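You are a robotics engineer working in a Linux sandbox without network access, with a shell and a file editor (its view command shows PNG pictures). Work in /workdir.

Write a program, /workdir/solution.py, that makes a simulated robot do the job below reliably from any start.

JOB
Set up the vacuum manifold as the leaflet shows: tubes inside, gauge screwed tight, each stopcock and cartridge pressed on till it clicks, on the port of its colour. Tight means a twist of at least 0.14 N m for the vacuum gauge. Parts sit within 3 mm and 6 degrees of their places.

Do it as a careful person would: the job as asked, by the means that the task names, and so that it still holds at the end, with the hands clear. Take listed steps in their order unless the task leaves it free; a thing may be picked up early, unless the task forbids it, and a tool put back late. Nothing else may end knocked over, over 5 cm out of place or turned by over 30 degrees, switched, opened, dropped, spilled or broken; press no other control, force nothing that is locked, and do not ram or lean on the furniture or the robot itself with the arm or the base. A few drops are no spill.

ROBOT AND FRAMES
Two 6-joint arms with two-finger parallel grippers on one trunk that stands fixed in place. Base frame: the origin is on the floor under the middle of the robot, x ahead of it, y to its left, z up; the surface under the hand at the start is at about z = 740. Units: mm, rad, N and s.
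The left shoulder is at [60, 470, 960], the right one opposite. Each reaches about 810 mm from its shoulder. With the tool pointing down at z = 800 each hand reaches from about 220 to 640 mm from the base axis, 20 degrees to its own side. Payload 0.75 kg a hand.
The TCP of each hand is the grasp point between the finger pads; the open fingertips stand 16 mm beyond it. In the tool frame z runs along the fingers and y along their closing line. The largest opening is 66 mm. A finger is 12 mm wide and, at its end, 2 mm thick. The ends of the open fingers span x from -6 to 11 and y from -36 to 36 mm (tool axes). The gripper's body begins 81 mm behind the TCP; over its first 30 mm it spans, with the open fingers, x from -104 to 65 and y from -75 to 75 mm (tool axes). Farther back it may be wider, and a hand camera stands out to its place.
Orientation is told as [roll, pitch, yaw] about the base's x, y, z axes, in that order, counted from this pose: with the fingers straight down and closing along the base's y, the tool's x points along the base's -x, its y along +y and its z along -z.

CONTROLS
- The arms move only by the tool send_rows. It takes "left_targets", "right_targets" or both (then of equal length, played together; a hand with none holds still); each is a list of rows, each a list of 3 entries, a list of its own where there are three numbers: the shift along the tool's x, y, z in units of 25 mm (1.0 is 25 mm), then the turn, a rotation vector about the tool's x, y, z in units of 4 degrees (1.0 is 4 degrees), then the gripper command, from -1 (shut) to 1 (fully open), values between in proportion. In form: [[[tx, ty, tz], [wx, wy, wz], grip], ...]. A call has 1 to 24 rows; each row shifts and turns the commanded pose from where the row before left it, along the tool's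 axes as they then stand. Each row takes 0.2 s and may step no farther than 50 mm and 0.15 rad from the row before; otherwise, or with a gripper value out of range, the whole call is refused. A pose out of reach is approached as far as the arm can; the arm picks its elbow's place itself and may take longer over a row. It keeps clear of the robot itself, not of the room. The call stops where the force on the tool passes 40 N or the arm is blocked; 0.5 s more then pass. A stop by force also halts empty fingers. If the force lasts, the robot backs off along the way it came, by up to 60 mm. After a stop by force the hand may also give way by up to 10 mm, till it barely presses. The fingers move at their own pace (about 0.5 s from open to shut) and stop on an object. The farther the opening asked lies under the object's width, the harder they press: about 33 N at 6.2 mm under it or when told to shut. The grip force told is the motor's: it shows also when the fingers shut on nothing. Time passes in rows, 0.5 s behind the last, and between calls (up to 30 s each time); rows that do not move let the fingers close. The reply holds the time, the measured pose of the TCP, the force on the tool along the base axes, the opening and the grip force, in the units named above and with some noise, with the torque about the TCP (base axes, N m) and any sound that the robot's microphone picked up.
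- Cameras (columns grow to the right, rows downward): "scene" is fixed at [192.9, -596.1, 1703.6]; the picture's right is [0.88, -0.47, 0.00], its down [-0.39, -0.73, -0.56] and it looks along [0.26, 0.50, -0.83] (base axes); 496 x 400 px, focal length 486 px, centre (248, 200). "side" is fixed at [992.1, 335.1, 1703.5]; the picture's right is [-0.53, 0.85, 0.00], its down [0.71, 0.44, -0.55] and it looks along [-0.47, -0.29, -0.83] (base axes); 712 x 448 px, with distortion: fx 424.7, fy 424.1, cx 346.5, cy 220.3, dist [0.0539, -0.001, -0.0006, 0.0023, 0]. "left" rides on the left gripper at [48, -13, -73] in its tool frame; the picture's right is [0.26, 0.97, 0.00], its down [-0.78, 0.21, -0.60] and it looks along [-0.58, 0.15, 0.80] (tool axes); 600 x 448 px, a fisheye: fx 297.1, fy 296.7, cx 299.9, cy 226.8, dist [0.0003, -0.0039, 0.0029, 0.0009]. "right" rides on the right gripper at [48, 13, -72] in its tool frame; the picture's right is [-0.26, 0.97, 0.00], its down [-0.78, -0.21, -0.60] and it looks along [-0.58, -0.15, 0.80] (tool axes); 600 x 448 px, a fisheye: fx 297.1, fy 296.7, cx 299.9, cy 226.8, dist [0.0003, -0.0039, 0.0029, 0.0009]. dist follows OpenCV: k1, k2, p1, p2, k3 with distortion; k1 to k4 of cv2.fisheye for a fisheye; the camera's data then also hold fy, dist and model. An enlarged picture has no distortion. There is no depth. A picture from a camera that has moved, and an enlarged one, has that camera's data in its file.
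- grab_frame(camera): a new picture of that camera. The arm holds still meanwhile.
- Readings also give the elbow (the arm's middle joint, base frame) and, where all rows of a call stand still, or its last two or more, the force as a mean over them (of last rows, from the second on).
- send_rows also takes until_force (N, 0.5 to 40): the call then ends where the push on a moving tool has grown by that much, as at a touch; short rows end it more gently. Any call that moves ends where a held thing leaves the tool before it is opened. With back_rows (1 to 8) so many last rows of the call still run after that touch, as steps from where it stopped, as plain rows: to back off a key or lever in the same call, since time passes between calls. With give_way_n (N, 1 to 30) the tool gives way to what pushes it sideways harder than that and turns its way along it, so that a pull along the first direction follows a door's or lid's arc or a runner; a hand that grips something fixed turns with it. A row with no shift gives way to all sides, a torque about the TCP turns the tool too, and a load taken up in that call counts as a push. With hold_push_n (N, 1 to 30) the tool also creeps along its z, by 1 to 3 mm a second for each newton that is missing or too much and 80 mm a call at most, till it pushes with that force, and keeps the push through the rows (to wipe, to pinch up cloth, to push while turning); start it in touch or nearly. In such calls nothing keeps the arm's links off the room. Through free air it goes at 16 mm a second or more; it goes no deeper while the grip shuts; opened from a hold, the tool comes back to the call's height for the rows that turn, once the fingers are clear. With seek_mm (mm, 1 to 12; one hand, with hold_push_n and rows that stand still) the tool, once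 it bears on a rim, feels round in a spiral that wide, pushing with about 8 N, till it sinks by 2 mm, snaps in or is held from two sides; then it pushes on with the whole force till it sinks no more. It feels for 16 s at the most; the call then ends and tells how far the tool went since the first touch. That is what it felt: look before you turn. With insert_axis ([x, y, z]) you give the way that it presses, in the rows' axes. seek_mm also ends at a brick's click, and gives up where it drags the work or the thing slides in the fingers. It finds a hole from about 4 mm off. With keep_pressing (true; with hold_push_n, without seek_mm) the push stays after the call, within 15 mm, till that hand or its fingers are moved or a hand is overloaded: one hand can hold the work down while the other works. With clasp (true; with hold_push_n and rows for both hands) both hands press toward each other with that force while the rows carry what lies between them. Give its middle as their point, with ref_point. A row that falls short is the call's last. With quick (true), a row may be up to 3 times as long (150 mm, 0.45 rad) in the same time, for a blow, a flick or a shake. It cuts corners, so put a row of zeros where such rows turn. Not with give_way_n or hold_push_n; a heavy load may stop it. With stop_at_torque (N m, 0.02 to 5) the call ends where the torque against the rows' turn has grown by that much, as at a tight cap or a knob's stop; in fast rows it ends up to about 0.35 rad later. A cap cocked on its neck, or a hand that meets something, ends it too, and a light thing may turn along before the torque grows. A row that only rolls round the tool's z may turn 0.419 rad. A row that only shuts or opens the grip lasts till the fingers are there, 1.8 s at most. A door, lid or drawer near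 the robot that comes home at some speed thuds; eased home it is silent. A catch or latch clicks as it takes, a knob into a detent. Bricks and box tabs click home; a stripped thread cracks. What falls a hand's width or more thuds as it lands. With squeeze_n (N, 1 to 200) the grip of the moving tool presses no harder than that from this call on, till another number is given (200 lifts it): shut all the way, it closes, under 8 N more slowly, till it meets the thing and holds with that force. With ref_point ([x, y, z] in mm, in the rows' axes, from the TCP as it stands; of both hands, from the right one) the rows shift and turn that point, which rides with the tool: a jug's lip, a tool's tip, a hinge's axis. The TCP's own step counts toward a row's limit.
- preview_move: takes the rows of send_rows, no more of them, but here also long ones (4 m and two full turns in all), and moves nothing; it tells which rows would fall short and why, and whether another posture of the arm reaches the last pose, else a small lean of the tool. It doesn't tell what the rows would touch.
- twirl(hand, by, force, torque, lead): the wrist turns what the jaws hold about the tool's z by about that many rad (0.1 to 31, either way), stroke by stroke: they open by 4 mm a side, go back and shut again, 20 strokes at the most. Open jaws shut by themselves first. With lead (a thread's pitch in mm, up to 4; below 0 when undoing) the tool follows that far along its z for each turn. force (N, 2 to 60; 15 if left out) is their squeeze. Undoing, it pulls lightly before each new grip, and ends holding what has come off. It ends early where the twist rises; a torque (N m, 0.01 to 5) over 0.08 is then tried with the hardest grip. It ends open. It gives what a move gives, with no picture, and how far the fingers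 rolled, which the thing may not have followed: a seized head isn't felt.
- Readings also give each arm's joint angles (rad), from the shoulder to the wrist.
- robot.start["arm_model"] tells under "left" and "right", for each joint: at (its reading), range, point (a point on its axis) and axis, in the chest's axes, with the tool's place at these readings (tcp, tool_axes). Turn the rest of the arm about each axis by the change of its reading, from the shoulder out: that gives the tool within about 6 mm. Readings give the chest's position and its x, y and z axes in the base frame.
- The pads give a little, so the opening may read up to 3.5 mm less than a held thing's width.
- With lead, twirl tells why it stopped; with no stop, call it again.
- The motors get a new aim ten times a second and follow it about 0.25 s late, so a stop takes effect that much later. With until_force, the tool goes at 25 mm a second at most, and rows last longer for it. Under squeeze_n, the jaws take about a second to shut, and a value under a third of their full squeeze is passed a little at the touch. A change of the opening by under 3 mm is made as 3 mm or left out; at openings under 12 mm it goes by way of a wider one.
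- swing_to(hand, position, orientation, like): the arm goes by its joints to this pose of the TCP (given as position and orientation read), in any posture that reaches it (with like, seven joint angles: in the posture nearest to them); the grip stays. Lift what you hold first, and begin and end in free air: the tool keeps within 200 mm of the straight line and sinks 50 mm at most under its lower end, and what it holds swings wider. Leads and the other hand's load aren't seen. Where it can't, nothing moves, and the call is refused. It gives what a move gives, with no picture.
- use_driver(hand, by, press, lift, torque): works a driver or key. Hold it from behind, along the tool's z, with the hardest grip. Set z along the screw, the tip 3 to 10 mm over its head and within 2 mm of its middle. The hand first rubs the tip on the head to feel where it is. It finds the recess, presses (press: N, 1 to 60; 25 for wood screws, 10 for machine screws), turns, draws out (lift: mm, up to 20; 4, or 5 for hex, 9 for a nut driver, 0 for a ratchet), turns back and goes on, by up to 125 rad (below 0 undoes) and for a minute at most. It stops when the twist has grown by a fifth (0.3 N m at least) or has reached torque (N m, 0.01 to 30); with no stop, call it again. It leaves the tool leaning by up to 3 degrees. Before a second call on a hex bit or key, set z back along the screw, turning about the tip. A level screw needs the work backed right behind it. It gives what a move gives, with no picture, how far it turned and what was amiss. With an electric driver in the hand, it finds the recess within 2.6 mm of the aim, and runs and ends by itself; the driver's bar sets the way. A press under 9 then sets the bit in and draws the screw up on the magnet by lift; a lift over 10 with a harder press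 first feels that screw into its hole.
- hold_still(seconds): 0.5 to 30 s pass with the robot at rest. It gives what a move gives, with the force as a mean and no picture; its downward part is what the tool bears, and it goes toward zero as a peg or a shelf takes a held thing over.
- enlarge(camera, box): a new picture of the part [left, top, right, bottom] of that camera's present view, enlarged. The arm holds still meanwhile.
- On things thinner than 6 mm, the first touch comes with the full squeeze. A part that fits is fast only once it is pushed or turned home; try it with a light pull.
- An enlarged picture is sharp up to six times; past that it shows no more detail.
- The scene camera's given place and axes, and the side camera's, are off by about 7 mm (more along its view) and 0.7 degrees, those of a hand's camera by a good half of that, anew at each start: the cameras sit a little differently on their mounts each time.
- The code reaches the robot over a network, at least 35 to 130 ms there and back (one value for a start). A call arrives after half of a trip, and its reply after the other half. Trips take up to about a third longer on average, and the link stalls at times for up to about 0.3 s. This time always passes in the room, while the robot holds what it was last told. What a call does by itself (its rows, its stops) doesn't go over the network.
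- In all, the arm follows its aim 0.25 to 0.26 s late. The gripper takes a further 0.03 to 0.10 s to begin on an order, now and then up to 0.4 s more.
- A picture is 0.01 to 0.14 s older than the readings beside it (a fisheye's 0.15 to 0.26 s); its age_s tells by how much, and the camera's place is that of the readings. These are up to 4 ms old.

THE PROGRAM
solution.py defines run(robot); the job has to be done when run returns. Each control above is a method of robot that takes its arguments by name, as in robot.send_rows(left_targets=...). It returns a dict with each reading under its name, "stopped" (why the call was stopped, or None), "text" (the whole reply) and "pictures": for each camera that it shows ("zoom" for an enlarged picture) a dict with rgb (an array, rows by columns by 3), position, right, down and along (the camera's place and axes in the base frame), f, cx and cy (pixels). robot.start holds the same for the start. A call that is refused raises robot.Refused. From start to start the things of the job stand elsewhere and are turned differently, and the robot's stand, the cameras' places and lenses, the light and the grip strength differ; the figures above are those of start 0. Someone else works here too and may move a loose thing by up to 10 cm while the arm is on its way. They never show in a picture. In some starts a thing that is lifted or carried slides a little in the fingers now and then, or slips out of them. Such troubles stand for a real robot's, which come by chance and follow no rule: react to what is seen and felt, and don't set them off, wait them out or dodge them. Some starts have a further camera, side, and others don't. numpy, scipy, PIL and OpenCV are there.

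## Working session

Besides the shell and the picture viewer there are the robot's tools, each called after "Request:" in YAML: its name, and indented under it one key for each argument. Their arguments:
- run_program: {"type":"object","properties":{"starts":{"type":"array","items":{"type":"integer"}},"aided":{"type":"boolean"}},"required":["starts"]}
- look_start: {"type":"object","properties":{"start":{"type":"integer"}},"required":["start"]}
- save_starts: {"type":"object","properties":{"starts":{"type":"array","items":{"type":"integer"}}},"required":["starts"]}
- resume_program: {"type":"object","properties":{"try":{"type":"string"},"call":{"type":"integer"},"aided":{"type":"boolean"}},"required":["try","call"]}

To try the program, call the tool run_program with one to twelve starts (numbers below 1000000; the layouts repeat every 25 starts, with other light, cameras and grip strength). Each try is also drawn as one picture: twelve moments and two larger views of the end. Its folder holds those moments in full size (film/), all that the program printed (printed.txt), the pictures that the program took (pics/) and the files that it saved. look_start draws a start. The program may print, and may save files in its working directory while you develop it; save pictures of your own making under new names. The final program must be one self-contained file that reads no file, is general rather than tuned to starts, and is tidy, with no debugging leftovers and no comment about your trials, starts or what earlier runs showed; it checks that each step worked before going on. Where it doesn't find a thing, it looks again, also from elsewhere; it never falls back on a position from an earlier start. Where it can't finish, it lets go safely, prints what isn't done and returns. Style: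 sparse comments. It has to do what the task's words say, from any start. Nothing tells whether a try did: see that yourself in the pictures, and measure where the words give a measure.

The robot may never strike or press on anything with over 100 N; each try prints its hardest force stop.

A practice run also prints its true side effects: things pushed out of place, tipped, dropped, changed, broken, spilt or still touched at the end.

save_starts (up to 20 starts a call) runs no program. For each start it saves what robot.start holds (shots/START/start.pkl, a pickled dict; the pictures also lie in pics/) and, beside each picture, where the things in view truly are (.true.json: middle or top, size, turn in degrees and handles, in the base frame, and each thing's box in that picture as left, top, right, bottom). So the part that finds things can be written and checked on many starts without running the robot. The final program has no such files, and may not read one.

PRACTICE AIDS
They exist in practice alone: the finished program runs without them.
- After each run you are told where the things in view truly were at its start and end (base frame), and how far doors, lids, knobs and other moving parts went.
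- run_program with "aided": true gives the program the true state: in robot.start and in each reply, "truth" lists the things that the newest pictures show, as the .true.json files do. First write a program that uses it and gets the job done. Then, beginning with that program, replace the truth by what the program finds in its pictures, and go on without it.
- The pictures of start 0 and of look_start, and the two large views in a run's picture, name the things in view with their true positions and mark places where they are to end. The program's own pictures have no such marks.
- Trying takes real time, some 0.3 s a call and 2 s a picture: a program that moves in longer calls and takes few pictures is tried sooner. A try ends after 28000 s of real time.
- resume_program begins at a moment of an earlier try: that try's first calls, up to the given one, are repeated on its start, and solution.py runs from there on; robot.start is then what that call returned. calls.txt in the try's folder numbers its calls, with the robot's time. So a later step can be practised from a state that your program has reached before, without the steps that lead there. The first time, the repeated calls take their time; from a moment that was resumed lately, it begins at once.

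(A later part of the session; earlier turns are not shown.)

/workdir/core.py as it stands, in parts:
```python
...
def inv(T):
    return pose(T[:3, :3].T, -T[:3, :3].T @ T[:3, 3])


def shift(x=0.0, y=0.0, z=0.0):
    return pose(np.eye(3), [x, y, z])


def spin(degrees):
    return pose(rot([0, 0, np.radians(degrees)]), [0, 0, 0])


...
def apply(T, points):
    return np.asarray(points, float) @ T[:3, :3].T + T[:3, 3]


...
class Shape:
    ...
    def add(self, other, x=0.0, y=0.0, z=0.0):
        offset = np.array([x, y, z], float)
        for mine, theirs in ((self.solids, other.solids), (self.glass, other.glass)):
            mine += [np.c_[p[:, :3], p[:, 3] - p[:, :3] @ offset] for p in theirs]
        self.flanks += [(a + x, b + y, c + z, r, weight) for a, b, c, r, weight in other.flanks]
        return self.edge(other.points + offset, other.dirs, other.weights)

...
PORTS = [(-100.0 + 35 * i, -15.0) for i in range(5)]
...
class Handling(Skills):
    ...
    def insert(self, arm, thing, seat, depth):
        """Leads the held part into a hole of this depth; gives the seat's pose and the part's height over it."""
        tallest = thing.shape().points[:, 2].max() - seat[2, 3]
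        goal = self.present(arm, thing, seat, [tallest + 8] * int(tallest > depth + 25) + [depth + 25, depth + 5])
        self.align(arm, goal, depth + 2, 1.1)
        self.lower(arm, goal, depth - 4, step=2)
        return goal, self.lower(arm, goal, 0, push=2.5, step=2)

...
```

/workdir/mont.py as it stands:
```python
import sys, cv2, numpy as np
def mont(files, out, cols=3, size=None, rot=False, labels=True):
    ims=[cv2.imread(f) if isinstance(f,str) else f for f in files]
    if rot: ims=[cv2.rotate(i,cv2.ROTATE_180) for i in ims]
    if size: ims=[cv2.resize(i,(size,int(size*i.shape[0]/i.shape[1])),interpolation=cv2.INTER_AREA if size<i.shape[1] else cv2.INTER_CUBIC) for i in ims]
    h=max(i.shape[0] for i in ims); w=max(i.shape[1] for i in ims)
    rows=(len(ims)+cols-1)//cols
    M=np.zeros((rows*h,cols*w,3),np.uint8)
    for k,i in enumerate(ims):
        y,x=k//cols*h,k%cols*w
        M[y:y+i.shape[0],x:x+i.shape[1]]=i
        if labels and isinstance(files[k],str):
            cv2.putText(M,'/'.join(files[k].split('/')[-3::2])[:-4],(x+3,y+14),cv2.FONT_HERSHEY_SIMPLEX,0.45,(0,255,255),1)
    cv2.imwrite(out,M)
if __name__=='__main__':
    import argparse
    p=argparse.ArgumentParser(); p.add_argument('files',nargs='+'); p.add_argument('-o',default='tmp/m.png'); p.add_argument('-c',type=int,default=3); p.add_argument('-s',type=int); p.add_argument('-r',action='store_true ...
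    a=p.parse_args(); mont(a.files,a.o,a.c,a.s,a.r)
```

View /workdir/runs/069_start184/film.png

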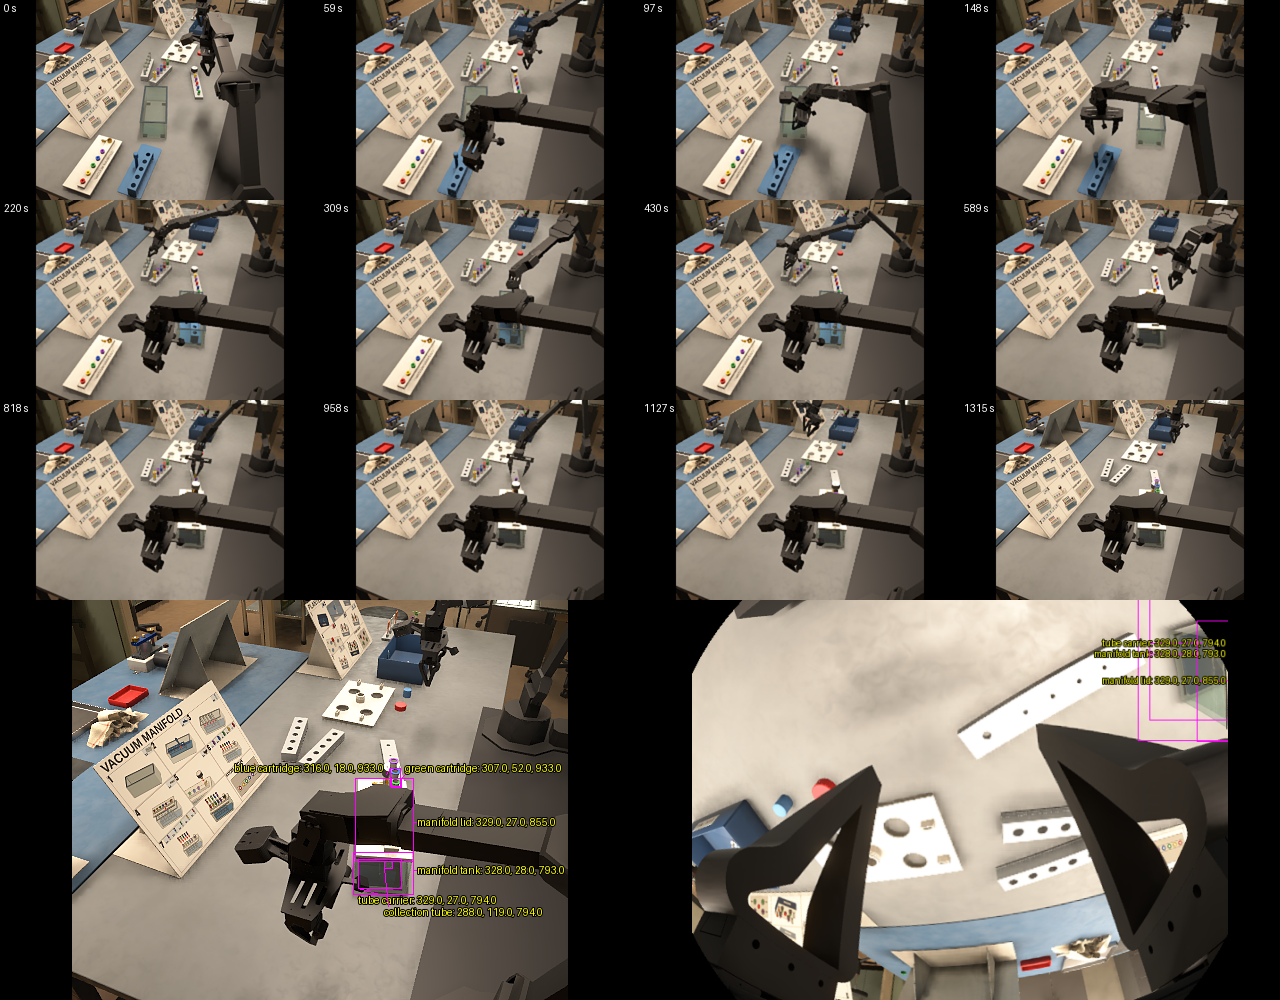

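Request:
run_program:
  starts: [188,189,190,191,192,193,194,195,196,197,198,199]
  aided: false

```text
start 188: the program ran to its end; ended at 1308 s after 599 calls; force stops 0; side effects: none; picture: runs/070_start188/film.png
truly, at the start (base frame, mm): manifold tank middle [481.0, 58.0, 793.0], turned -75.0 degrees; tube carrier middle [466.0, 351.0, 786.0], turned -80.0 degrees; manifold lid middle [635.0, 360.0, 763.0], turned -90.0 degrees; collection tube middle [659.0, -156.0, 787.0], turned -91.0 degrees; collection tube middle [658.0, -196.0, 787.0], turned -91.0 degrees; collection tube middle [657.0, -236.0, 787.0], turned -91.0 degrees; collection tube middle [657.0, -276.0, 787.0], turned -91.0 degrees; collection tube middle [656.0, -316.0, 787.0], turned -91.0 degrees; red stopcock middle [364.0, -304.0, 764.0], turned -89.0 degrees; red cartridge middle [581.0, -280.0, 782.0], turned -86.0 degrees; yellow stopcock middle [365.0, -384.0, 764.0], turned -89.0 degrees; yellow cartridge middle [572.0, -160.0, 782.0], turned -86.0 degrees; green stopcock middle [362.0, -224.0, 764.0], turned -89.0 degrees; green cartridge middle [584.0, -320.0, 782.0], turned -86.0 degrees; blue stopcock middle [363.0, -264.0, 764.0], turned -89.0 degrees; blue cartridge middle [578.0, -240.0, 782.0], turned -86.0 degrees
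truly, at the end (base frame, mm): manifold tank middle [337.0, 23.0, 793.0], turned -74.0 degrees; tube carrier middle [337.0, 23.0, 794.0], turned -74.0 degrees; manifold lid middle [336.0, 23.0, 855.0], turned -74.0 degrees; collection tube middle [335.0, -20.0, 794.0], turned -2.0 degrees; collection tube middle [324.0, 14.0, 794.0], turned -105.0 degrees; collection tube middle [314.0, 48.0, 794.0], turned 4.0 degrees; collection tube middle [305.0, 81.0, 794.0], turned 3.0 degrees; collection tube middle [296.0, 116.0, 794.0], turned -24.0 degrees; red stopcock middle [295.0, 114.0, 887.0], turned -75.0 degrees; red cartridge middle [295.0, 116.0, 933.0], turned -115.0 degrees; yellow stopcock middle [304.0, 80.0, 887.0], turned -76.0 degrees; yellow cartridge middle [304.0, 82.0, 933.0], turned -104.0 degrees; green stopcock middle [314.0, 47.0, 887.0], turned -74.0 degrees; green cartridge middle [313.0, 48.0, 933.0], turned -14.0 degrees; blue stopcock middle [323.0, 13.0, 887.0], turned -75.0 degrees; blue cartridge middle [323.0, 14.0, 933.0], turned -64.0 degrees
The manifold is set up.

start 189: the program ran to its end; ended at 1364 s after 641 calls; force stops 0; side effects: none; picture: runs/070_start189/film.png
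truly, at the start (base frame, mm): manifold tank middle [498.0, 0.0, 793.0], turned -87.0 degrees; tube carrier middle [403.0, 314.0, 786.0], turned -114.0 degrees; manifold lid middle [628.0, 343.0, 763.0], turned -89.0 degrees; collection tube middle [656.0, -163.0, 787.0], turned -97.0 degrees; collection tube middle [652.0, -203.0, 787.0], turned -97.0 degrees; collection tube middle [647.0, -243.0, 787.0], turned -97.0 degrees; collection tube middle [643.0, -283.0, 787.0], turned -97.0 degrees; collection tube middle [638.0, -322.0, 787.0], turned -97.0 degrees; red stopcock middle [356.0, -253.0, 764.0], turned -68.0 degrees; red cartridge middle [558.0, -309.0, 782.0], turned -97.0 degrees; yellow stopcock middle [386.0, -327.0, 764.0], turned -68.0 degrees; yellow cartridge middle [572.0, -190.0, 782.0], turned -97.0 degrees; green stopcock middle [326.0, -179.0, 764.0], turned -68.0 degrees; green cartridge middle [553.0, -349.0, 782.0], turned -97.0 degrees; blue stopcock middle [341.0, -216.0, 764.0], turned -68.0 degrees; blue cartridge middle [563.0, -270.0, 782.0], turned -97.0 degrees
truly, at the end (base frame, mm): manifold tank middle [311.0, 12.0, 793.0], turned -85.0 degrees; tube carrier middle [311.0, 12.0, 794.0], turned -85.0 degrees; manifold lid middle [312.0, 12.0, 855.0], turned -85.0 degrees; collection tube middle [299.0, -30.0, 794.0], turned -5.0 degrees; collection tube middle [295.0, 6.0, 794.0], turned -115.0 degrees; collection tube middle [292.0, 40.0, 794.0], turned -14.0 degrees; collection tube middle [290.0, 75.0, 794.0], turned -11.0 degrees; collection tube middle [287.0, 110.0, 794.0], turned -7.0 degrees; red stopcock middle [289.0, 109.0, 887.0], turned -86.0 degrees; red cartridge middle [288.0, 110.0, 933.0], turned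 -115.0 degrees; yellow stopcock middle [292.0, 74.0, 887.0], turned -87.0 degrees; yellow cartridge middle [293.0, 75.0, 933.0], turned -103.0 degrees; green stopcock middle [294.0, 39.0, 887.0], turned -86.0 degrees; green cartridge middle [294.0, 41.0, 933.0], turned -45.0 degrees; blue stopcock middle [297.0, 4.0, 887.0], turned -86.0 degrees; blue cartridge middle [297.0, 6.0, 933.0], turned -65.0 degrees
The manifold is set up.

start 190: the program ran to its end; ended at 1320 s after 634 calls; force stops 0; side effects: none; picture: runs/070_start190/film.png
truly, at the start (base frame, mm): manifold tank middle [531.0, 49.0, 793.0], turned -108.0 degrees; tube carrier middle [455.0, 362.0, 786.0], turned -69.0 degrees; manifold lid middle [628.0, 361.0, 763.0], turned -93.0 degrees; collection tube middle [694.0, -260.0, 787.0], turned -106.0 degrees; collection tube middle [683.0, -298.0, 787.0], turned -106.0 degrees; collection tube middle [672.0, -337.0, 787.0], turned -106.0 degrees; collection tube middle [661.0, -375.0, 787.0], turned -106.0 degrees; collection tube middle [651.0, -414.0, 787.0], turned -106.0 degrees; red stopcock middle [382.0, -181.0, 764.0], turned -93.0 degrees; red cartridge middle [543.0, -385.0, 782.0], turned -91.0 degrees; yellow stopcock middle [379.0, -261.0, 764.0], turned -93.0 degrees; yellow cartridge middle [545.0, -265.0, 782.0], turned -91.0 degrees; green stopcock middle [386.0, -101.0, 764.0], turned -93.0 degrees; green cartridge middle [543.0, -425.0, 782.0], turned -91.0 degrees; blue stopcock middle [384.0, -141.0, 764.0], turned -93.0 degrees; blue cartridge middle [544.0, -345.0, 782.0], turned -91.0 degrees
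truly, at the end (base frame, mm): manifold tank middle [319.0, 79.0, 793.0], turned -79.0 degrees; tube carrier middle [320.0, 79.0, 794.0], turned -79.0 degrees; manifold lid middle [318.0, 78.0, 855.0], turned -79.0 degrees; collection tube middle [299.0, 106.0, 794.0], turned -31.0 degrees; collection tube middle [293.0, 140.0, 794.0], turned -39.0 degrees; collection tube middle [286.0, 175.0, 794.0], turned -49.0 degrees; red stopcock middle [286.0, 172.0, 887.0], turned -79.0 degrees; red cartridge middle [285.0, 174.0, 933.0], turned -110.0 degrees; yellow stopcock middle [292.0, 138.0, 887.0], turned -79.0 degrees; yellow cartridge middle [292.0, 139.0, 933.0], turned 1.0 degrees; green stopcock middle [298.0, 103.0, 887.0], turned -79.0 degrees; green cartridge middle [298.0, 105.0, 933.0], turned -70.0 degrees; blue stopcock middle [305.0, 69.0, 887.0], turned -79.0 degrees; blue cartridge middle [305.0, 70.0, 933.0], turned -85.0 degrees; purple stopcock middle [311.0, 34.0, 887.0], turned -80.0 degrees; purple cartridge middle [311.0, 36.0, 933.0], turned -92.0 degrees
The manifold is set up.

start 191: the program ran to its end; ended at 1361 s after 634 calls; force stops 0; side effects: none; picture: runs/070_start191/film.png
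truly, at the start (base frame, mm): manifold tank middle [499.0, 64.0, 793.0], turned -113.0 degrees; tube carrier middle [445.0, 381.0, 786.0], turned -81.0 degrees; manifold lid middle [622.0, 374.0, 763.0], turned -89.0 degrees; collection tube middle [649.0, -135.0, 787.0], turned -91.0 degrees; collection tube middle [649.0, -175.0, 787.0], turned -91.0 degrees; collection tube middle [648.0, -215.0, 787.0], turned -91.0 degrees; collection tube middle [648.0, -255.0, 787.0], turned -91.0 degrees; collection tube middle [647.0, -295.0, 787.0], turned -91.0 degrees; red stopcock middle [412.0, -272.0, 764.0], turned -99.0 degrees; red cartridge middle [582.0, -385.0, 782.0], turned -90.0 degrees; yellow stopcock middle [400.0, -351.0, 764.0], turned -99.0 degrees; yellow cartridge middle [582.0, -265.0, 782.0], turned -90.0 degrees; green stopcock middle [424.0, -193.0, 764.0], turned -99.0 degrees; green cartridge middle [581.0, -425.0, 782.0], turned -90.0 degrees; blue stopcock middle [418.0, -232.0, 764.0], turned -99.0 degrees; blue cartridge middle [582.0, -345.0, 782.0], turned -90.0 degrees
truly, at the end (base frame, mm): manifold tank middle [304.0, 10.0, 793.0], turned -91.0 degrees; tube carrier middle [304.0, 12.0, 794.0], turned -91.0 degrees; manifold lid middle [303.0, 9.0, 855.0], turned -91.0 degrees; collection tube middle [287.0, -28.0, 794.0], turned -9.0 degrees; collection tube middle [289.0, 7.0, 794.0], turned -121.0 degrees; collection tube middle [288.0, 42.0, 794.0], turned 0.0 degrees; collection tube middle [289.0, 78.0, 794.0], turned -15.0 degrees; collection tube middle [290.0, 113.0, 794.0], turned -12.0 degrees; red stopcock middle [289.0, 108.0, 887.0], turned -91.0 degrees; red cartridge middle [289.0, 110.0, 933.0], turned -111.0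 degrees; yellow stopcock middle [289.0, 73.0, 887.0], turned -92.0 degrees; yellow cartridge middle [289.0, 75.0, 933.0], turned 5.0 degrees; green stopcock middle [288.0, 38.0, 887.0], turned -91.0 degrees; green cartridge middle [288.0, 40.0, 933.0], turned -10.0 degrees; blue stopcock middle [288.0, 3.0, 887.0], turned -91.0 degrees; blue cartridge middle [288.0, 5.0, 933.0], turned -71.0 degrees
The manifold is set up.

start 192: the program ran to its end; ended at 1363 s after 618 calls; force stops 0; side effects: none; picture: runs/070_start192/film.png
truly, at the start (base frame, mm): manifold tank middle [464.0, 48.0, 793.0], turned -64.0 degrees; tube carrier middle [460.0, 379.0, 786.0], turned -74.0 degrees; manifold lid middle [626.0, 366.0, 763.0], turned -87.0 degrees; collection tube middle [656.0, -113.0, 787.0], turned -89.0 degrees; collection tube middle [657.0, -153.0, 787.0], turned -89.0 degrees; collection tube middle [658.0, -193.0, 787.0], turned -89.0 degrees; collection tube middle [658.0, -232.0, 787.0], turned -89.0 degrees; collection tube middle [659.0, -272.0, 787.0], turned -89.0 degrees; red stopcock middle [351.0, -227.0, 764.0], turned -67.0 degrees; red cartridge middle [579.0, -302.0, 782.0], turned -77.0 degrees; yellow stopcock middle [382.0, -301.0, 764.0], turned -67.0 degrees; yellow cartridge middle [551.0, -185.0, 782.0], turned -77.0 degrees; green stopcock middle [320.0, -153.0, 764.0], turned -67.0 degrees; green cartridge middle [588.0, -341.0, 782.0], turned -77.0 degrees; blue stopcock middle [336.0, -190.0, 764.0], turned -67.0 degrees; blue cartridge middle [570.0, -263.0, 782.0], turned -77.0 degrees
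truly, at the end (base frame, mm): manifold tank middle [351.0, 28.0, 793.0], turned -61.0 degrees; tube carrier middle [351.0, 28.0, 794.0], turned -61.0 degrees; manifold lid middle [351.0, 28.0, 855.0], turned -60.0 degrees; collection tube middle [358.0, -15.0, 794.0], turned -90.0 degrees; collection tube middle [341.0, 16.0, 794.0], turned -86.0 degrees; collection tube middle [324.0, 46.0, 794.0], turned -80.0 degrees; collection tube middle [307.0, 76.0, 794.0], turned -80.0 degrees; collection tube middle [289.0, 107.0, 794.0], turned -1.0 degrees; red stopcock middle [289.0, 107.0, 887.0], turned -61.0 degrees; red cartridge middle [288.0, 108.0, 933.0], turned -110.0 degrees; yellow stopcock middle [306.0, 76.0, 887.0], turned -62.0 degrees; yellow cartridge middle [305.0, 78.0, 933.0], turned 3.0 degrees; green stopcock middle [324.0, 46.0, 887.0], turned -61.0 degrees; green cartridge middle [323.0, 47.0, 933.0], turned -22.0 degrees; blue stopcock middle [341.0, 15.0, 887.0], turned -61.0 degrees; blue cartridge middle [340.0, 16.0, 933.0], turned -50.0 degrees
The manifold is set up.

start 193: the program ran to its end; ended at 1354 s after 634 calls; force stops 0; side effects: none; picture: runs/070_start193/film.png
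truly, at the start (base frame, mm): manifold tank middle [510.0, 26.0, 793.0], turned -84.0 degrees; tube carrier middle [454.0, 321.0, 786.0], turned -70.0 degrees; manifold lid middle [635.0, 360.0, 763.0], turned -90.0 degrees; collection tube middle [662.0, -242.0, 787.0], turned -69.0 degrees; collection tube middle [676.0, -280.0, 787.0], turned -69.0 degrees; collection tube middle [690.0, -317.0, 787.0], turned -69.0 degrees; collection tube middle [704.0, -355.0, 787.0], turned -69.0 degrees; collection tube middle [718.0, -392.0, 787.0], turned -69.0 degrees; red stopcock middle [375.0, -286.0, 764.0], turned -61.0 degrees; red cartridge middle [551.0, -291.0, 782.0], turned -91.0 degrees; yellow stopcock middle [414.0, -356.0, 764.0], turned -61.0 degrees; yellow cartridge middle [554.0, -171.0, 782.0], turned -91.0 degrees; green stopcock middle [337.0, -215.0, 764.0], turned -61.0 degrees; green cartridge middle [550.0, -331.0, 782.0], turned -91.0 degrees; blue stopcock middle [356.0, -251.0, 764.0], turned -61.0 degrees; blue cartridge middle [552.0, -251.0, 782.0], turned -91.0 degrees
truly, at the end (base frame, mm): manifold tank middle [321.0, 15.0, 793.0], turned -84.0 degrees; tube carrier middle [322.0, 14.0, 794.0], turned -85.0 degrees; manifold lid middle [322.0, 14.0, 855.0], turned -85.0 degrees; collection tube middle [311.0, -26.0, 794.0], turned 5.0 degrees; collection tube middle [307.0, 8.0, 794.0], turned -55.0 degrees; collection tube middle [305.0, 43.0, 794.0], turned 28.0 degrees; collection tube middle [300.0, 78.0, 794.0], turned 16.0 degrees; collection tube middle [297.0, 113.0, 794.0], turned 25.0 degrees; red stopcock middle [298.0, 110.0, 887.0], turned -85.0 degrees; red cartridge middle [297.0, 112.0, 933.0], turned -115.0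 degrees; yellow stopcock middle [301.0, 76.0, 887.0], turned -86.0 degrees; yellow cartridge middle [301.0, 77.0, 933.0], turned -103.0 degrees; green stopcock middle [304.0, 41.0, 887.0], turned -86.0 degrees; green cartridge middle [305.0, 42.0, 933.0], turned -13.0 degrees; blue stopcock middle [308.0, 6.0, 887.0], turned -85.0 degrees; blue cartridge middle [308.0, 8.0, 933.0], turned -75.0 degrees
The manifold is set up.

start 194: the program ran to its end; ended at 1317 s after 633 calls; force stops 0; side effects: none; picture: runs/070_start194/film.png
truly, at the start (base frame, mm): manifold tank middle [519.0, 52.0, 793.0], turned -106.0 degrees; tube carrier middle [443.0, 358.0, 786.0], turned -96.0 degrees; manifold lid middle [628.0, 363.0, 763.0], turned -88.0 degrees; collection tube middle [652.0, -153.0, 787.0], turned -96.0 degrees; collection tube middle [648.0, -192.0, 787.0], turned -96.0 degrees; collection tube middle [643.0, -232.0, 787.0], turned -96.0 degrees; collection tube middle [639.0, -272.0, 787.0], turned -96.0 degrees; collection tube middle [635.0, -312.0, 787.0], turned -96.0 degrees; red stopcock middle [464.0, -241.0, 764.0], turned -87.0 degrees; red cartridge middle [543.0, -324.0, 782.0], turned -91.0 degrees; yellow stopcock middle [468.0, -321.0, 764.0], turned -87.0 degrees; yellow cartridge middle [544.0, -204.0, 782.0], turned -91.0 degrees; green stopcock middle [460.0, -161.0, 764.0], turned -87.0 degrees; green cartridge middle [542.0, -364.0, 782.0], turned -91.0 degrees; blue stopcock middle [462.0, -201.0, 764.0], turned -87.0 degrees; blue cartridge middle [543.0, -284.0, 782.0], turned -91.0 degrees
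truly, at the end (base frame, mm): manifold tank middle [310.0, 7.0, 793.0], turned -91.0 degrees; tube carrier middle [311.0, 7.0, 794.0], turned -91.0 degrees; manifold lid middle [309.0, 7.0, 855.0], turned -91.0 degrees; collection tube middle [297.0, -32.0, 794.0], turned -18.0 degrees; collection tube middle [296.0, 3.0, 794.0], turned -121.0 degrees; collection tube middle [297.0, 38.0, 794.0], turned -18.0 degrees; collection tube middle [298.0, 72.0, 794.0], turned -16.0 degrees; collection tube middle [297.0, 107.0, 794.0], turned -31.0 degrees; red stopcock middle [295.0, 106.0, 887.0], turned -92.0 degrees; red cartridge middle [295.0, 107.0, 933.0], turned -110.0 degrees; yellow stopcock middle [295.0, 71.0, 887.0], turned -92.0 degrees; yellow cartridge middle [295.0, 72.0, 933.0], turned -100.0 degrees; green stopcock middle [294.0, 36.0, 887.0], turned -91.0 degrees; green cartridge middle [294.0, 37.0, 933.0], turned 0.0 degrees; blue stopcock middle [294.0, 1.0, 887.0], turned -91.0 degrees; blue cartridge middle [294.0, 2.0, 933.0], turned -81.0 degrees
The manifold is set up.

start 195: the program ran to its end; ended at 1269 s after 599 calls; force stops 0; side effects: none; picture: runs/070_start195/film.png
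truly, at the start (base frame, mm): manifold tank middle [525.0, 44.0, 793.0], turned -80.0 degrees; tube carrier middle [457.0, 372.0, 786.0], turned -106.0 degrees; manifold lid middle [635.0, 360.0, 763.0], turned -90.0 degrees; collection tube middle [677.0, -227.0, 787.0], turned -95.0 degrees; collection tube middle [674.0, -267.0, 787.0], turned -95.0 degrees; collection tube middle [671.0, -307.0, 787.0], turned -95.0 degrees; collection tube middle [668.0, -347.0, 787.0], turned -95.0 degrees; collection tube middle [665.0, -387.0, 787.0], turned -95.0 degrees; red stopcock middle [376.0, -268.0, 764.0], turned -85.0 degrees; red cartridge middle [556.0, -347.0, 782.0], turned -101.0 degrees; yellow stopcock middle [383.0, -347.0, 764.0], turned -85.0 degrees; yellow cartridge middle [578.0, -229.0, 782.0], turned -101.0 degrees; green stopcock middle [370.0, -188.0, 764.0], turned -85.0 degrees; green cartridge middle [548.0, -387.0, 782.0], turned -101.0 degrees; blue stopcock middle [373.0, -228.0, 764.0], turned -85.0 degrees; blue cartridge middle [563.0, -308.0, 782.0], turned -101.0 degrees
truly, at the end (base frame, mm): manifold tank middle [323.0, 27.0, 793.0], turned -74.0 degrees; tube carrier middle [323.0, 27.0, 794.0], turned -74.0 degrees; manifold lid middle [322.0, 28.0, 855.0], turned -74.0 degrees; collection tube middle [319.0, -15.0, 794.0], turned -3.0 degrees; collection tube middle [310.0, 18.0, 794.0], turned -95.0 degrees; collection tube middle [301.0, 51.0, 794.0], turned -13.0 degrees; collection tube middle [292.0, 85.0, 794.0], turned 3.0 degrees; collection tube middle [282.0, 119.0, 794.0], turned -14.0 degrees; red stopcock middle [281.0, 119.0, 887.0], turned -75.0 degrees; red cartridge middle [281.0, 120.0, 933.0], turned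 -114.0 degrees; yellow stopcock middle [291.0, 85.0, 887.0], turned -77.0 degrees; yellow cartridge middle [290.0, 87.0, 933.0], turned -102.0 degrees; green stopcock middle [300.0, 51.0, 887.0], turned -74.0 degrees; green cartridge middle [300.0, 53.0, 933.0], turned -85.0 degrees; blue stopcock middle [310.0, 17.0, 887.0], turned -74.0 degrees; blue cartridge middle [308.0, 20.0, 933.0], turned -85.0 degrees
The manifold is set up.

start 196: the program ran to its end; ended at 1383 s after 635 calls; force stops 0; side effects: none; picture: runs/070_start196/film.png
truly, at the start (base frame, mm): manifold tank middle [478.0, 69.0, 793.0], turned -75.0 degrees; tube carrier middle [443.0, 374.0, 786.0], turned -88.0 degrees; manifold lid middle [629.0, 363.0, 763.0], turned -88.0 degrees; collection tube middle [693.0, -248.0, 787.0], turned -108.0 degrees; collection tube middle [680.0, -286.0, 787.0], turned -108.0 degrees; collection tube middle [668.0, -324.0, 787.0], turned -108.0 degrees; collection tube middle [655.0, -362.0, 787.0], turned -108.0 degrees; collection tube middle [642.0, -400.0, 787.0], turned -108.0 degrees; red stopcock middle [400.0, -282.0, 764.0], turned -104.0 degrees; red cartridge middle [569.0, -275.0, 782.0], turned -92.0 degrees; yellow stopcock middle [381.0, -360.0, 764.0], turned -104.0 degrees; yellow cartridge middle [574.0, -155.0, 782.0], turned -92.0 degrees; green stopcock middle [418.0, -204.0, 764.0], turned -104.0 degrees; green cartridge middle [568.0, -315.0, 782.0], turned -92.0 degrees; blue stopcock middle [409.0, -243.0, 764.0], turned -104.0 degrees; blue cartridge middle [571.0, -235.0, 782.0], turned -92.0 degrees
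truly, at the end (base frame, mm): manifold tank middle [342.0, 17.0, 793.0], turned -75.0 degrees; tube carrier middle [343.0, 18.0, 794.0], turned -75.0 degrees; manifold lid middle [342.0, 16.0, 855.0], turned -75.0 degrees; collection tube middle [339.0, -25.0, 794.0], turned -16.0 degrees; collection tube middle [330.0, 9.0, 794.0], turned -64.0 degrees; collection tube middle [322.0, 43.0, 794.0], turned -4.0 degrees; collection tube middle [313.0, 77.0, 794.0], turned -15.0 degrees; collection tube middle [304.0, 111.0, 794.0], turned -37.0 degrees; red stopcock middle [302.0, 107.0, 887.0], turned -75.0 degrees; red cartridge middle [302.0, 109.0, 933.0], turned -115.0 degrees; yellow stopcock middle [311.0, 73.0, 887.0], turned -75.0 degrees; yellow cartridge middle [311.0, 75.0, 933.0], turned -104.0 degrees; green stopcock middle [320.0, 39.0, 887.0], turned -75.0 degrees; green cartridge middle [320.0, 41.0, 933.0], turned -14.0 degrees; blue stopcock middle [329.0, 5.0, 887.0], turned -76.0 degrees; blue cartridge middle [329.0, 7.0, 933.0], turned -65.0 degrees
The manifold is set up.

start 197: the program ran to its end; ended at 1376 s after 635 calls; force stops 0; side effects: none; picture: runs/070_start197/film.png
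truly, at the start (base frame, mm): manifold tank middle [528.0, 58.0, 793.0], turned -74.0 degrees; tube carrier middle [436.0, 342.0, 786.0], turned -96.0 degrees; manifold lid middle [642.0, 392.0, 763.0], turned -87.0 degrees; collection tube middle [663.0, -259.0, 787.0], turned -92.0 degrees; collection tube middle [662.0, -299.0, 787.0], turned -92.0 degrees; collection tube middle [661.0, -339.0, 787.0], turned -92.0 degrees; collection tube middle [659.0, -379.0, 787.0], turned -92.0 degrees; collection tube middle [658.0, -419.0, 787.0], turned -92.0 degrees; red stopcock middle [410.0, -273.0, 764.0], turned -108.0 degrees; red cartridge middle [568.0, -325.0, 782.0], turned -98.0 degrees; yellow stopcock middle [385.0, -349.0, 764.0], turned -108.0 degrees; yellow cartridge middle [584.0, -206.0, 782.0], turned -98.0 degrees; green stopcock middle [434.0, -197.0, 764.0], turned -108.0 degrees; green cartridge middle [562.0, -365.0, 782.0], turned -98.0 degrees; blue stopcock middle [422.0, -235.0, 764.0], turned -108.0 degrees; blue cartridge middle [573.0, -286.0, 782.0], turned -98.0 degrees
truly, at the end (base frame, mm): manifold tank middle [335.0, 20.0, 793.0], turned -75.0 degrees; tube carrier middle [335.0, 19.0, 794.0], turned -74.0 degrees; manifold lid middle [334.0, 19.0, 855.0], turned -75.0 degrees; collection tube middle [332.0, -24.0, 794.0], turned -76.0 degrees; collection tube middle [321.0, 11.0, 794.0], turned -95.0 degrees; collection tube middle [312.0, 45.0, 794.0], turned -84.0 degrees; collection tube middle [304.0, 78.0, 794.0], turned -93.0 degrees; collection tube middle [293.0, 111.0, 794.0], turned -14.0 degrees; red stopcock middle [294.0, 110.0, 887.0], turned -75.0 degrees; red cartridge middle [293.0, 111.0, 933.0], turned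 -115.0 degrees; yellow stopcock middle [303.0, 76.0, 887.0], turned -75.0 degrees; yellow cartridge middle [303.0, 78.0, 933.0], turned -104.0 degrees; green stopcock middle [312.0, 42.0, 887.0], turned -74.0 degrees; green cartridge middle [312.0, 44.0, 933.0], turned -45.0 degrees; blue stopcock middle [322.0, 8.0, 887.0], turned -74.0 degrees; blue cartridge middle [321.0, 10.0, 933.0], turned -75.0 degrees
The manifold is set up.

start 198: the program ran to its end; ended at 1353 s after 640 calls; force stops 0; side effects: none; picture: runs/070_start198/film.png
truly, at the start (base frame, mm): manifold tank middle [478.0, 72.0, 793.0], turned -69.0 degrees; tube carrier middle [443.0, 359.0, 786.0], turned -94.0 degrees; manifold lid middle [627.0, 375.0, 763.0], turned -92.0 degrees; collection tube middle [662.0, -246.0, 787.0], turned -67.0 degrees; collection tube middle [677.0, -283.0, 787.0], turned -67.0 degrees; collection tube middle [693.0, -320.0, 787.0], turned -67.0 degrees; collection tube middle [708.0, -357.0, 787.0], turned -67.0 degrees; collection tube middle [724.0, -394.0, 787.0], turned -67.0 degrees; red stopcock middle [383.0, -283.0, 764.0], turned -116.0 degrees; red cartridge middle [583.0, -297.0, 782.0], turned -86.0 degrees; yellow stopcock middle [348.0, -355.0, 764.0], turned -116.0 degrees; yellow cartridge middle [573.0, -178.0, 782.0], turned -86.0 degrees; green stopcock middle [418.0, -211.0, 764.0], turned -116.0 degrees; green cartridge middle [586.0, -337.0, 782.0], turned -86.0 degrees; blue stopcock middle [401.0, -247.0, 764.0], turned -116.0 degrees; blue cartridge middle [579.0, -257.0, 782.0], turned -86.0 degrees
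truly, at the end (base frame, mm): manifold tank middle [349.0, 22.0, 793.0], turned -65.0 degrees; tube carrier middle [349.0, 23.0, 794.0], turned -65.0 degrees; manifold lid middle [349.0, 21.0, 855.0], turned -65.0 degrees; collection tube middle [353.0, -20.0, 794.0], turned -66.0 degrees; collection tube middle [337.0, 13.0, 794.0], turned -55.0 degrees; collection tube middle [322.0, 44.0, 794.0], turned -33.0 degrees; collection tube middle [307.0, 75.0, 794.0], turned -54.0 degrees; collection tube middle [292.0, 108.0, 794.0], turned 40.0 degrees; red stopcock middle [294.0, 104.0, 887.0], turned -65.0 degrees; red cartridge middle [293.0, 106.0, 933.0], turned -115.0 degrees; yellow stopcock middle [308.0, 72.0, 887.0], turned -65.0 degrees; yellow cartridge middle [308.0, 74.0, 933.0], turned -93.0 degrees; green stopcock middle [323.0, 40.0, 887.0], turned -65.0 degrees; green cartridge middle [321.0, 42.0, 933.0], turned 0.0 degrees; blue stopcock middle [338.0, 9.0, 887.0], turned -65.0 degrees; blue cartridge middle [337.0, 9.0, 933.0], turned -55.0 degrees
The manifold is set up.

start 199: the program ran to its end; ended at 1300 s after 589 calls; force stops 0; side effects: none; picture: runs/070_start199/film.png
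truly, at the start (base frame, mm): manifold tank middle [509.0, 47.0, 793.0], turned -93.0 degrees; tube carrier middle [428.0, 326.0, 786.0], turned -102.0 degrees; manifold lid middle [622.0, 361.0, 763.0], turned -92.0 degrees; collection tube middle [737.0, -236.0, 787.0], turned -124.0 degrees; collection tube middle [715.0, -269.0, 787.0], turned -124.0 degrees; collection tube middle [693.0, -303.0, 787.0], turned -124.0 degrees; collection tube middle [671.0, -336.0, 787.0], turned -124.0 degrees; collection tube middle [648.0, -369.0, 787.0], turned -124.0 degrees; red stopcock middle [380.0, -207.0, 764.0], turned -66.0 degrees; red cartridge middle [561.0, -336.0, 782.0], turned -93.0 degrees; yellow stopcock middle [413.0, -280.0, 764.0], turned -66.0 degrees; yellow cartridge middle [568.0, -216.0, 782.0], turned -93.0 degrees; green stopcock middle [348.0, -134.0, 764.0], turned -66.0 degrees; green cartridge middle [559.0, -376.0, 782.0], turned -93.0 degrees; blue stopcock middle [364.0, -170.0, 764.0], turned -66.0 degrees; blue cartridge middle [564.0, -296.0, 782.0], turned -93.0 degrees
truly, at the end (base frame, mm): manifold tank middle [370.0, 28.0, 793.0], turned -61.0 degrees; tube carrier middle [372.0, 28.0, 794.0], turned -61.0 degrees; manifold lid middle [369.0, 28.0, 855.0], turned -61.0 degrees; collection tube middle [378.0, -14.0, 794.0], turned -111.0 degrees; collection tube middle [361.0, 17.0, 794.0], turned -108.0 degrees; collection tube middle [345.0, 47.0, 794.0], turned -110.0 degrees; collection tube middle [327.0, 78.0, 794.0], turned -99.0 degrees; collection tube middle [310.0, 109.0, 794.0], turned -22.0 degrees; red stopcock middle [308.0, 106.0, 887.0], turned -62.0 degrees; red cartridge middle [307.0, 108.0, 933.0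], turned -111.0 degrees; yellow stopcock middle [325.0, 76.0, 887.0], turned -63.0 degrees; yellow cartridge middle [325.0, 77.0, 933.0], turned -88.0 degrees; green stopcock middle [343.0, 45.0, 887.0], turned -62.0 degrees; green cartridge middle [342.0, 47.0, 933.0], turned 11.0 degrees; blue stopcock middle [360.0, 15.0, 887.0], turned -61.0 degrees; blue cartridge middle [359.0, 16.0, 933.0], turned -61.0 degrees
The manifold is set up.
```

```bash
cd /workdir && cat > tmp/end070.py <<'EOF'
import sys; sys.path.insert(0,'/workdir')
from core import *
# tank; carrier; lid (x y yaw); tubes x y; (stopcock x y yaw, cartridge x y) from red on
D={188:"337 23 -74;337 23 -74;336 23 -74;335 -20 324 14 314 48 305 81 296 116;295 114 -75 295 116 304 80 -76 304 82 314 47 -74 313 48 323 13 -75 323 14",
189:"311 12 -85;311 12 -85;312 12 -85;299 -30 295 6 292 40 290 75 287 110;289 109 -86 288 110 292 74 -87 293 75 294 39 -86 294 41 297 4 -86 297 6",
190:"319 79 -79;320 79 -79;318 78 -79;299 106 293 140 286 175;286 172 -79 285 174 292 138 -79 292 139 298 103 -79 298 105 305 69 -79 305 70 311 34 -80 311 36",
191:"304 10 -91;304 12 -91;303 9 -91;287 -28 289 7 288 42 289 78 290 113;289 108 -91 289 110 289 73 -92 289 75 288 38 -91 288 40 288 3 -91 288 5",
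192:"351 28 -61;351 28 -61;351 28 -60;358 -15 341 16 324 46 307 76 289 107;289 107 -61 288 108 306 76 -62 305 78 324 46 -61 323 47 341 15 -61 340 16",
193:"321 15 -84;322 14 -85;322 14 -85;311 -26 307 8 305 43 300 78 297 113;298 110 -85 297 112 301 76 -86 301 77 304 41 -86 305 42 308 6 -85 308 8",
194:"310 7 -91;311 7 -91;309 7 -91;297 -32 296 3 297 38 298 72 297 107;295 106 -92 295 107 295 71 -92 295 72 294 36 -91 294 37 294 1 -91 294 2",
195:"323 27 -74;323 27 -74;322 28 -74;319 -15 310 18 301 51 292 85 282 119;281 119 -75 281 120 291 85 -77 290 87 300 51 -74 300 53 310 17 -74 308 20",
196:"342 17 -75;343 18 -75;342 16 -75;339 -25 330 9 322 43 313 77 304 111;302 107 -75 302 109 311 73 -75 311 75 320 39 -75 320 41 329 5 -76 329 7",
197:"335 20 -75;335 19 -74;334 19 -75;332 -24 321 11 312 45 304 78 293 111;294 110 -75 293 111 303 76 -75 303 78 312 42 -74 312 44 322 8 -74 321 10",
198:"349 22 -65;349 23 -65;349 21 -65;353 -20 337 13 322 44 307 75 292 108;294 104 -65 293 106 308 72 -65 308 74 323 40 -65 321 42 338 9 -65 337 9",
199:"370 28 -61;372 28 -61;369 28 -61;378 -14 361 17 345 47 327 78 310 109;308 106 -62 307 108 325 76 -63 325 77 343 45 -62 342 47 360 15 -61 359 16"}
for s,t in D.items():
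    k,c,l,tb,p=[np.array(x.split(),float) for x in t.split(';')]
    F=lambda v:inv(shift(v[0],v[1],0)@spin(v[2])); xy=lambda T,q:apply(T,[*q,0])[:2]
    tb=tb.reshape(-1,2)[::-1]; p=p.reshape(-1,5); n=np.linalg.norm
    print(s,'carrier %.1f lid %.1f'%(n(c[:2]-k[:2]),n(l[:2]-k[:2])),'tubes/carrier %.1f /tank %.1f'%tuple(max(n(xy(F(v),q)-P) for q,P in zip(tb,PORTS)) for v in (c,k)),
      'cocks %.1f yaw %d cartridges %.1f'%(max(n(xy(F(l),q[:2])-np.add(P,(2,0))) for q,P in zip(p,PORTS)),max(abs(p[:,2]-l[2])),max(n(xy(F(l),q[3:])-P) for q,P in zip(p,PORTS))))
EOF
python3 tmp/end070.py; python3 mont.py $(for s in 188 189 190 191 192 193 194 195 196 197 198 199; do ls runs/070_start$s/pics/*zoom.png | tail -1; done) -o tmp/a.png -c 4 -s 460; md5sum solution.py
```

```text
188 carrier 0.0 lid 1.0 tubes/carrier 1.5 /tank 1.5 cocks 1.2 yaw 2 cartridges 1.4
189 carrier 0.0 lid 1.0 tubes/carrier 1.6 /tank 1.6 cocks 0.8 yaw 2 cartridges 1.7
190 carrier 1.0 lid 1.4 tubes/carrier 0.7 /tank 1.1 cocks 1.6 yaw 1 cartridges 1.1
191 carrier 2.0 lid 1.4 tubes/carrier 1.5 /tank 3.0 cocks 1.0 yaw 1 cartridges 1.1
192 carrier 0.0 lid 0.0 tubes/carrier 1.7 /tank 1.7 cocks 1.6 yaw 2 cartridges 1.3
193 carrier 1.4 lid 1.4 tubes/carrier 1.5 /tank 2.1 cocks 0.8 yaw 1 cartridges 1.4
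194 carrier 1.0 lid 1.0 tubes/carrier 1.8 /tank 2.8 cocks 1.0 yaw 1 cartridges 0.8
195 carrier 0.0 lid 1.4 tubes/carrier 1.4 /tank 1.4 cocks 1.0 yaw 3 cartridges 1.3
196 carrier 1.4 lid 1.0 tubes/carrier 1.4 /tank 2.7 cocks 0.5 yaw 1 cartridges 0.5
197 carrier 1.0 lid 1.4 tubes/carrier 1.5 /tank 2.4 cocks 0.8 yaw 1 cartridges 0.9
198 carrier 1.0 lid 1.0 tubes/carrier 1.3 /tank 2.1 cocks 0.8 yaw 0 cartridges 1.7
199 carrier 2.0 lid 1.0 tubes/carrier 0.9 /tank 2.7 cocks 0.8 yaw 2 cartridges 0.9
a9a4424d3ff76dc562ea42556e30e02e  solution.py
```

View /workdir/tmp/a.png

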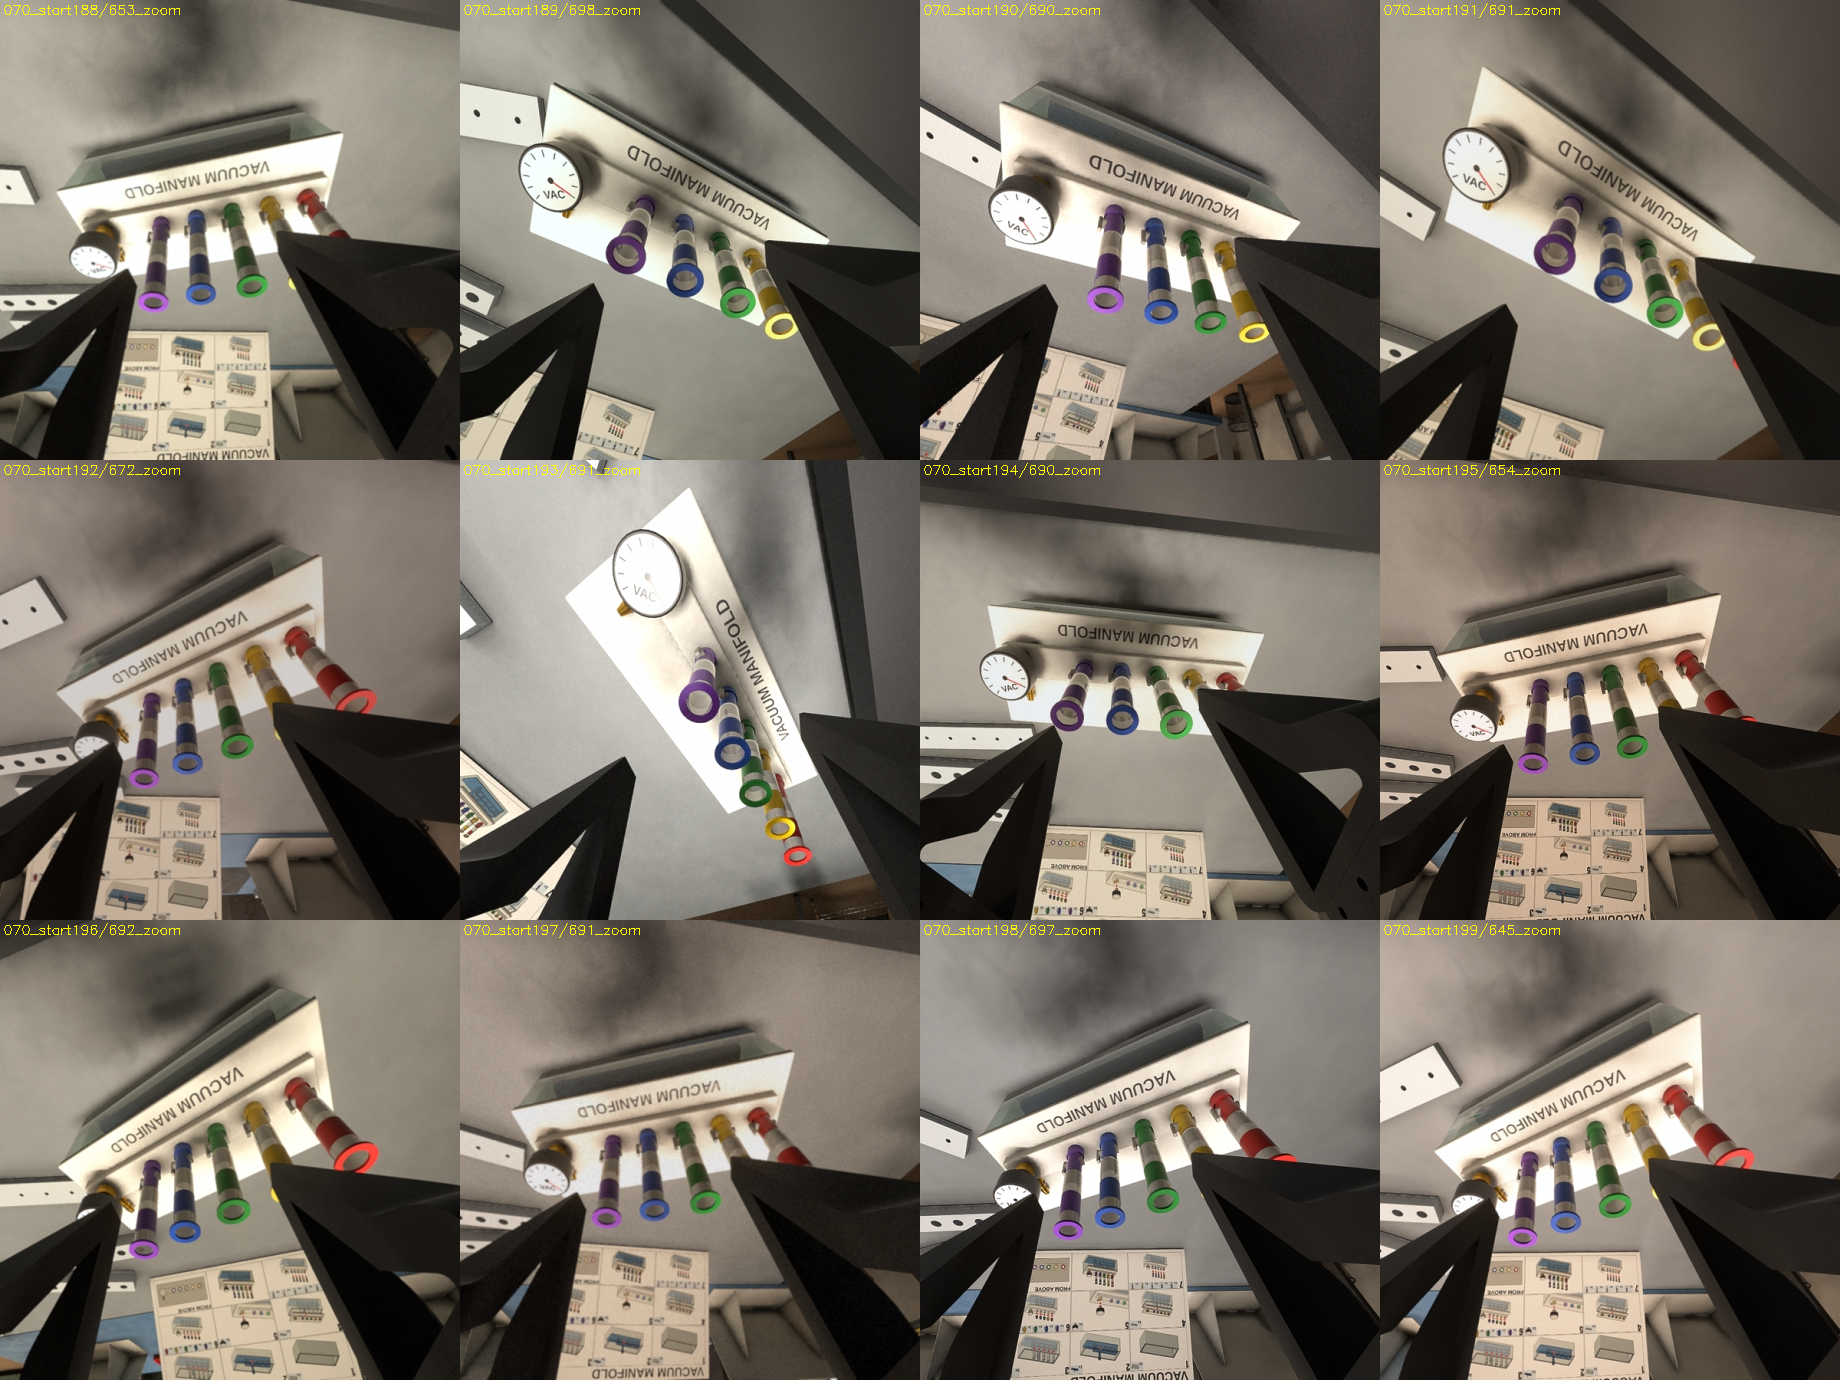

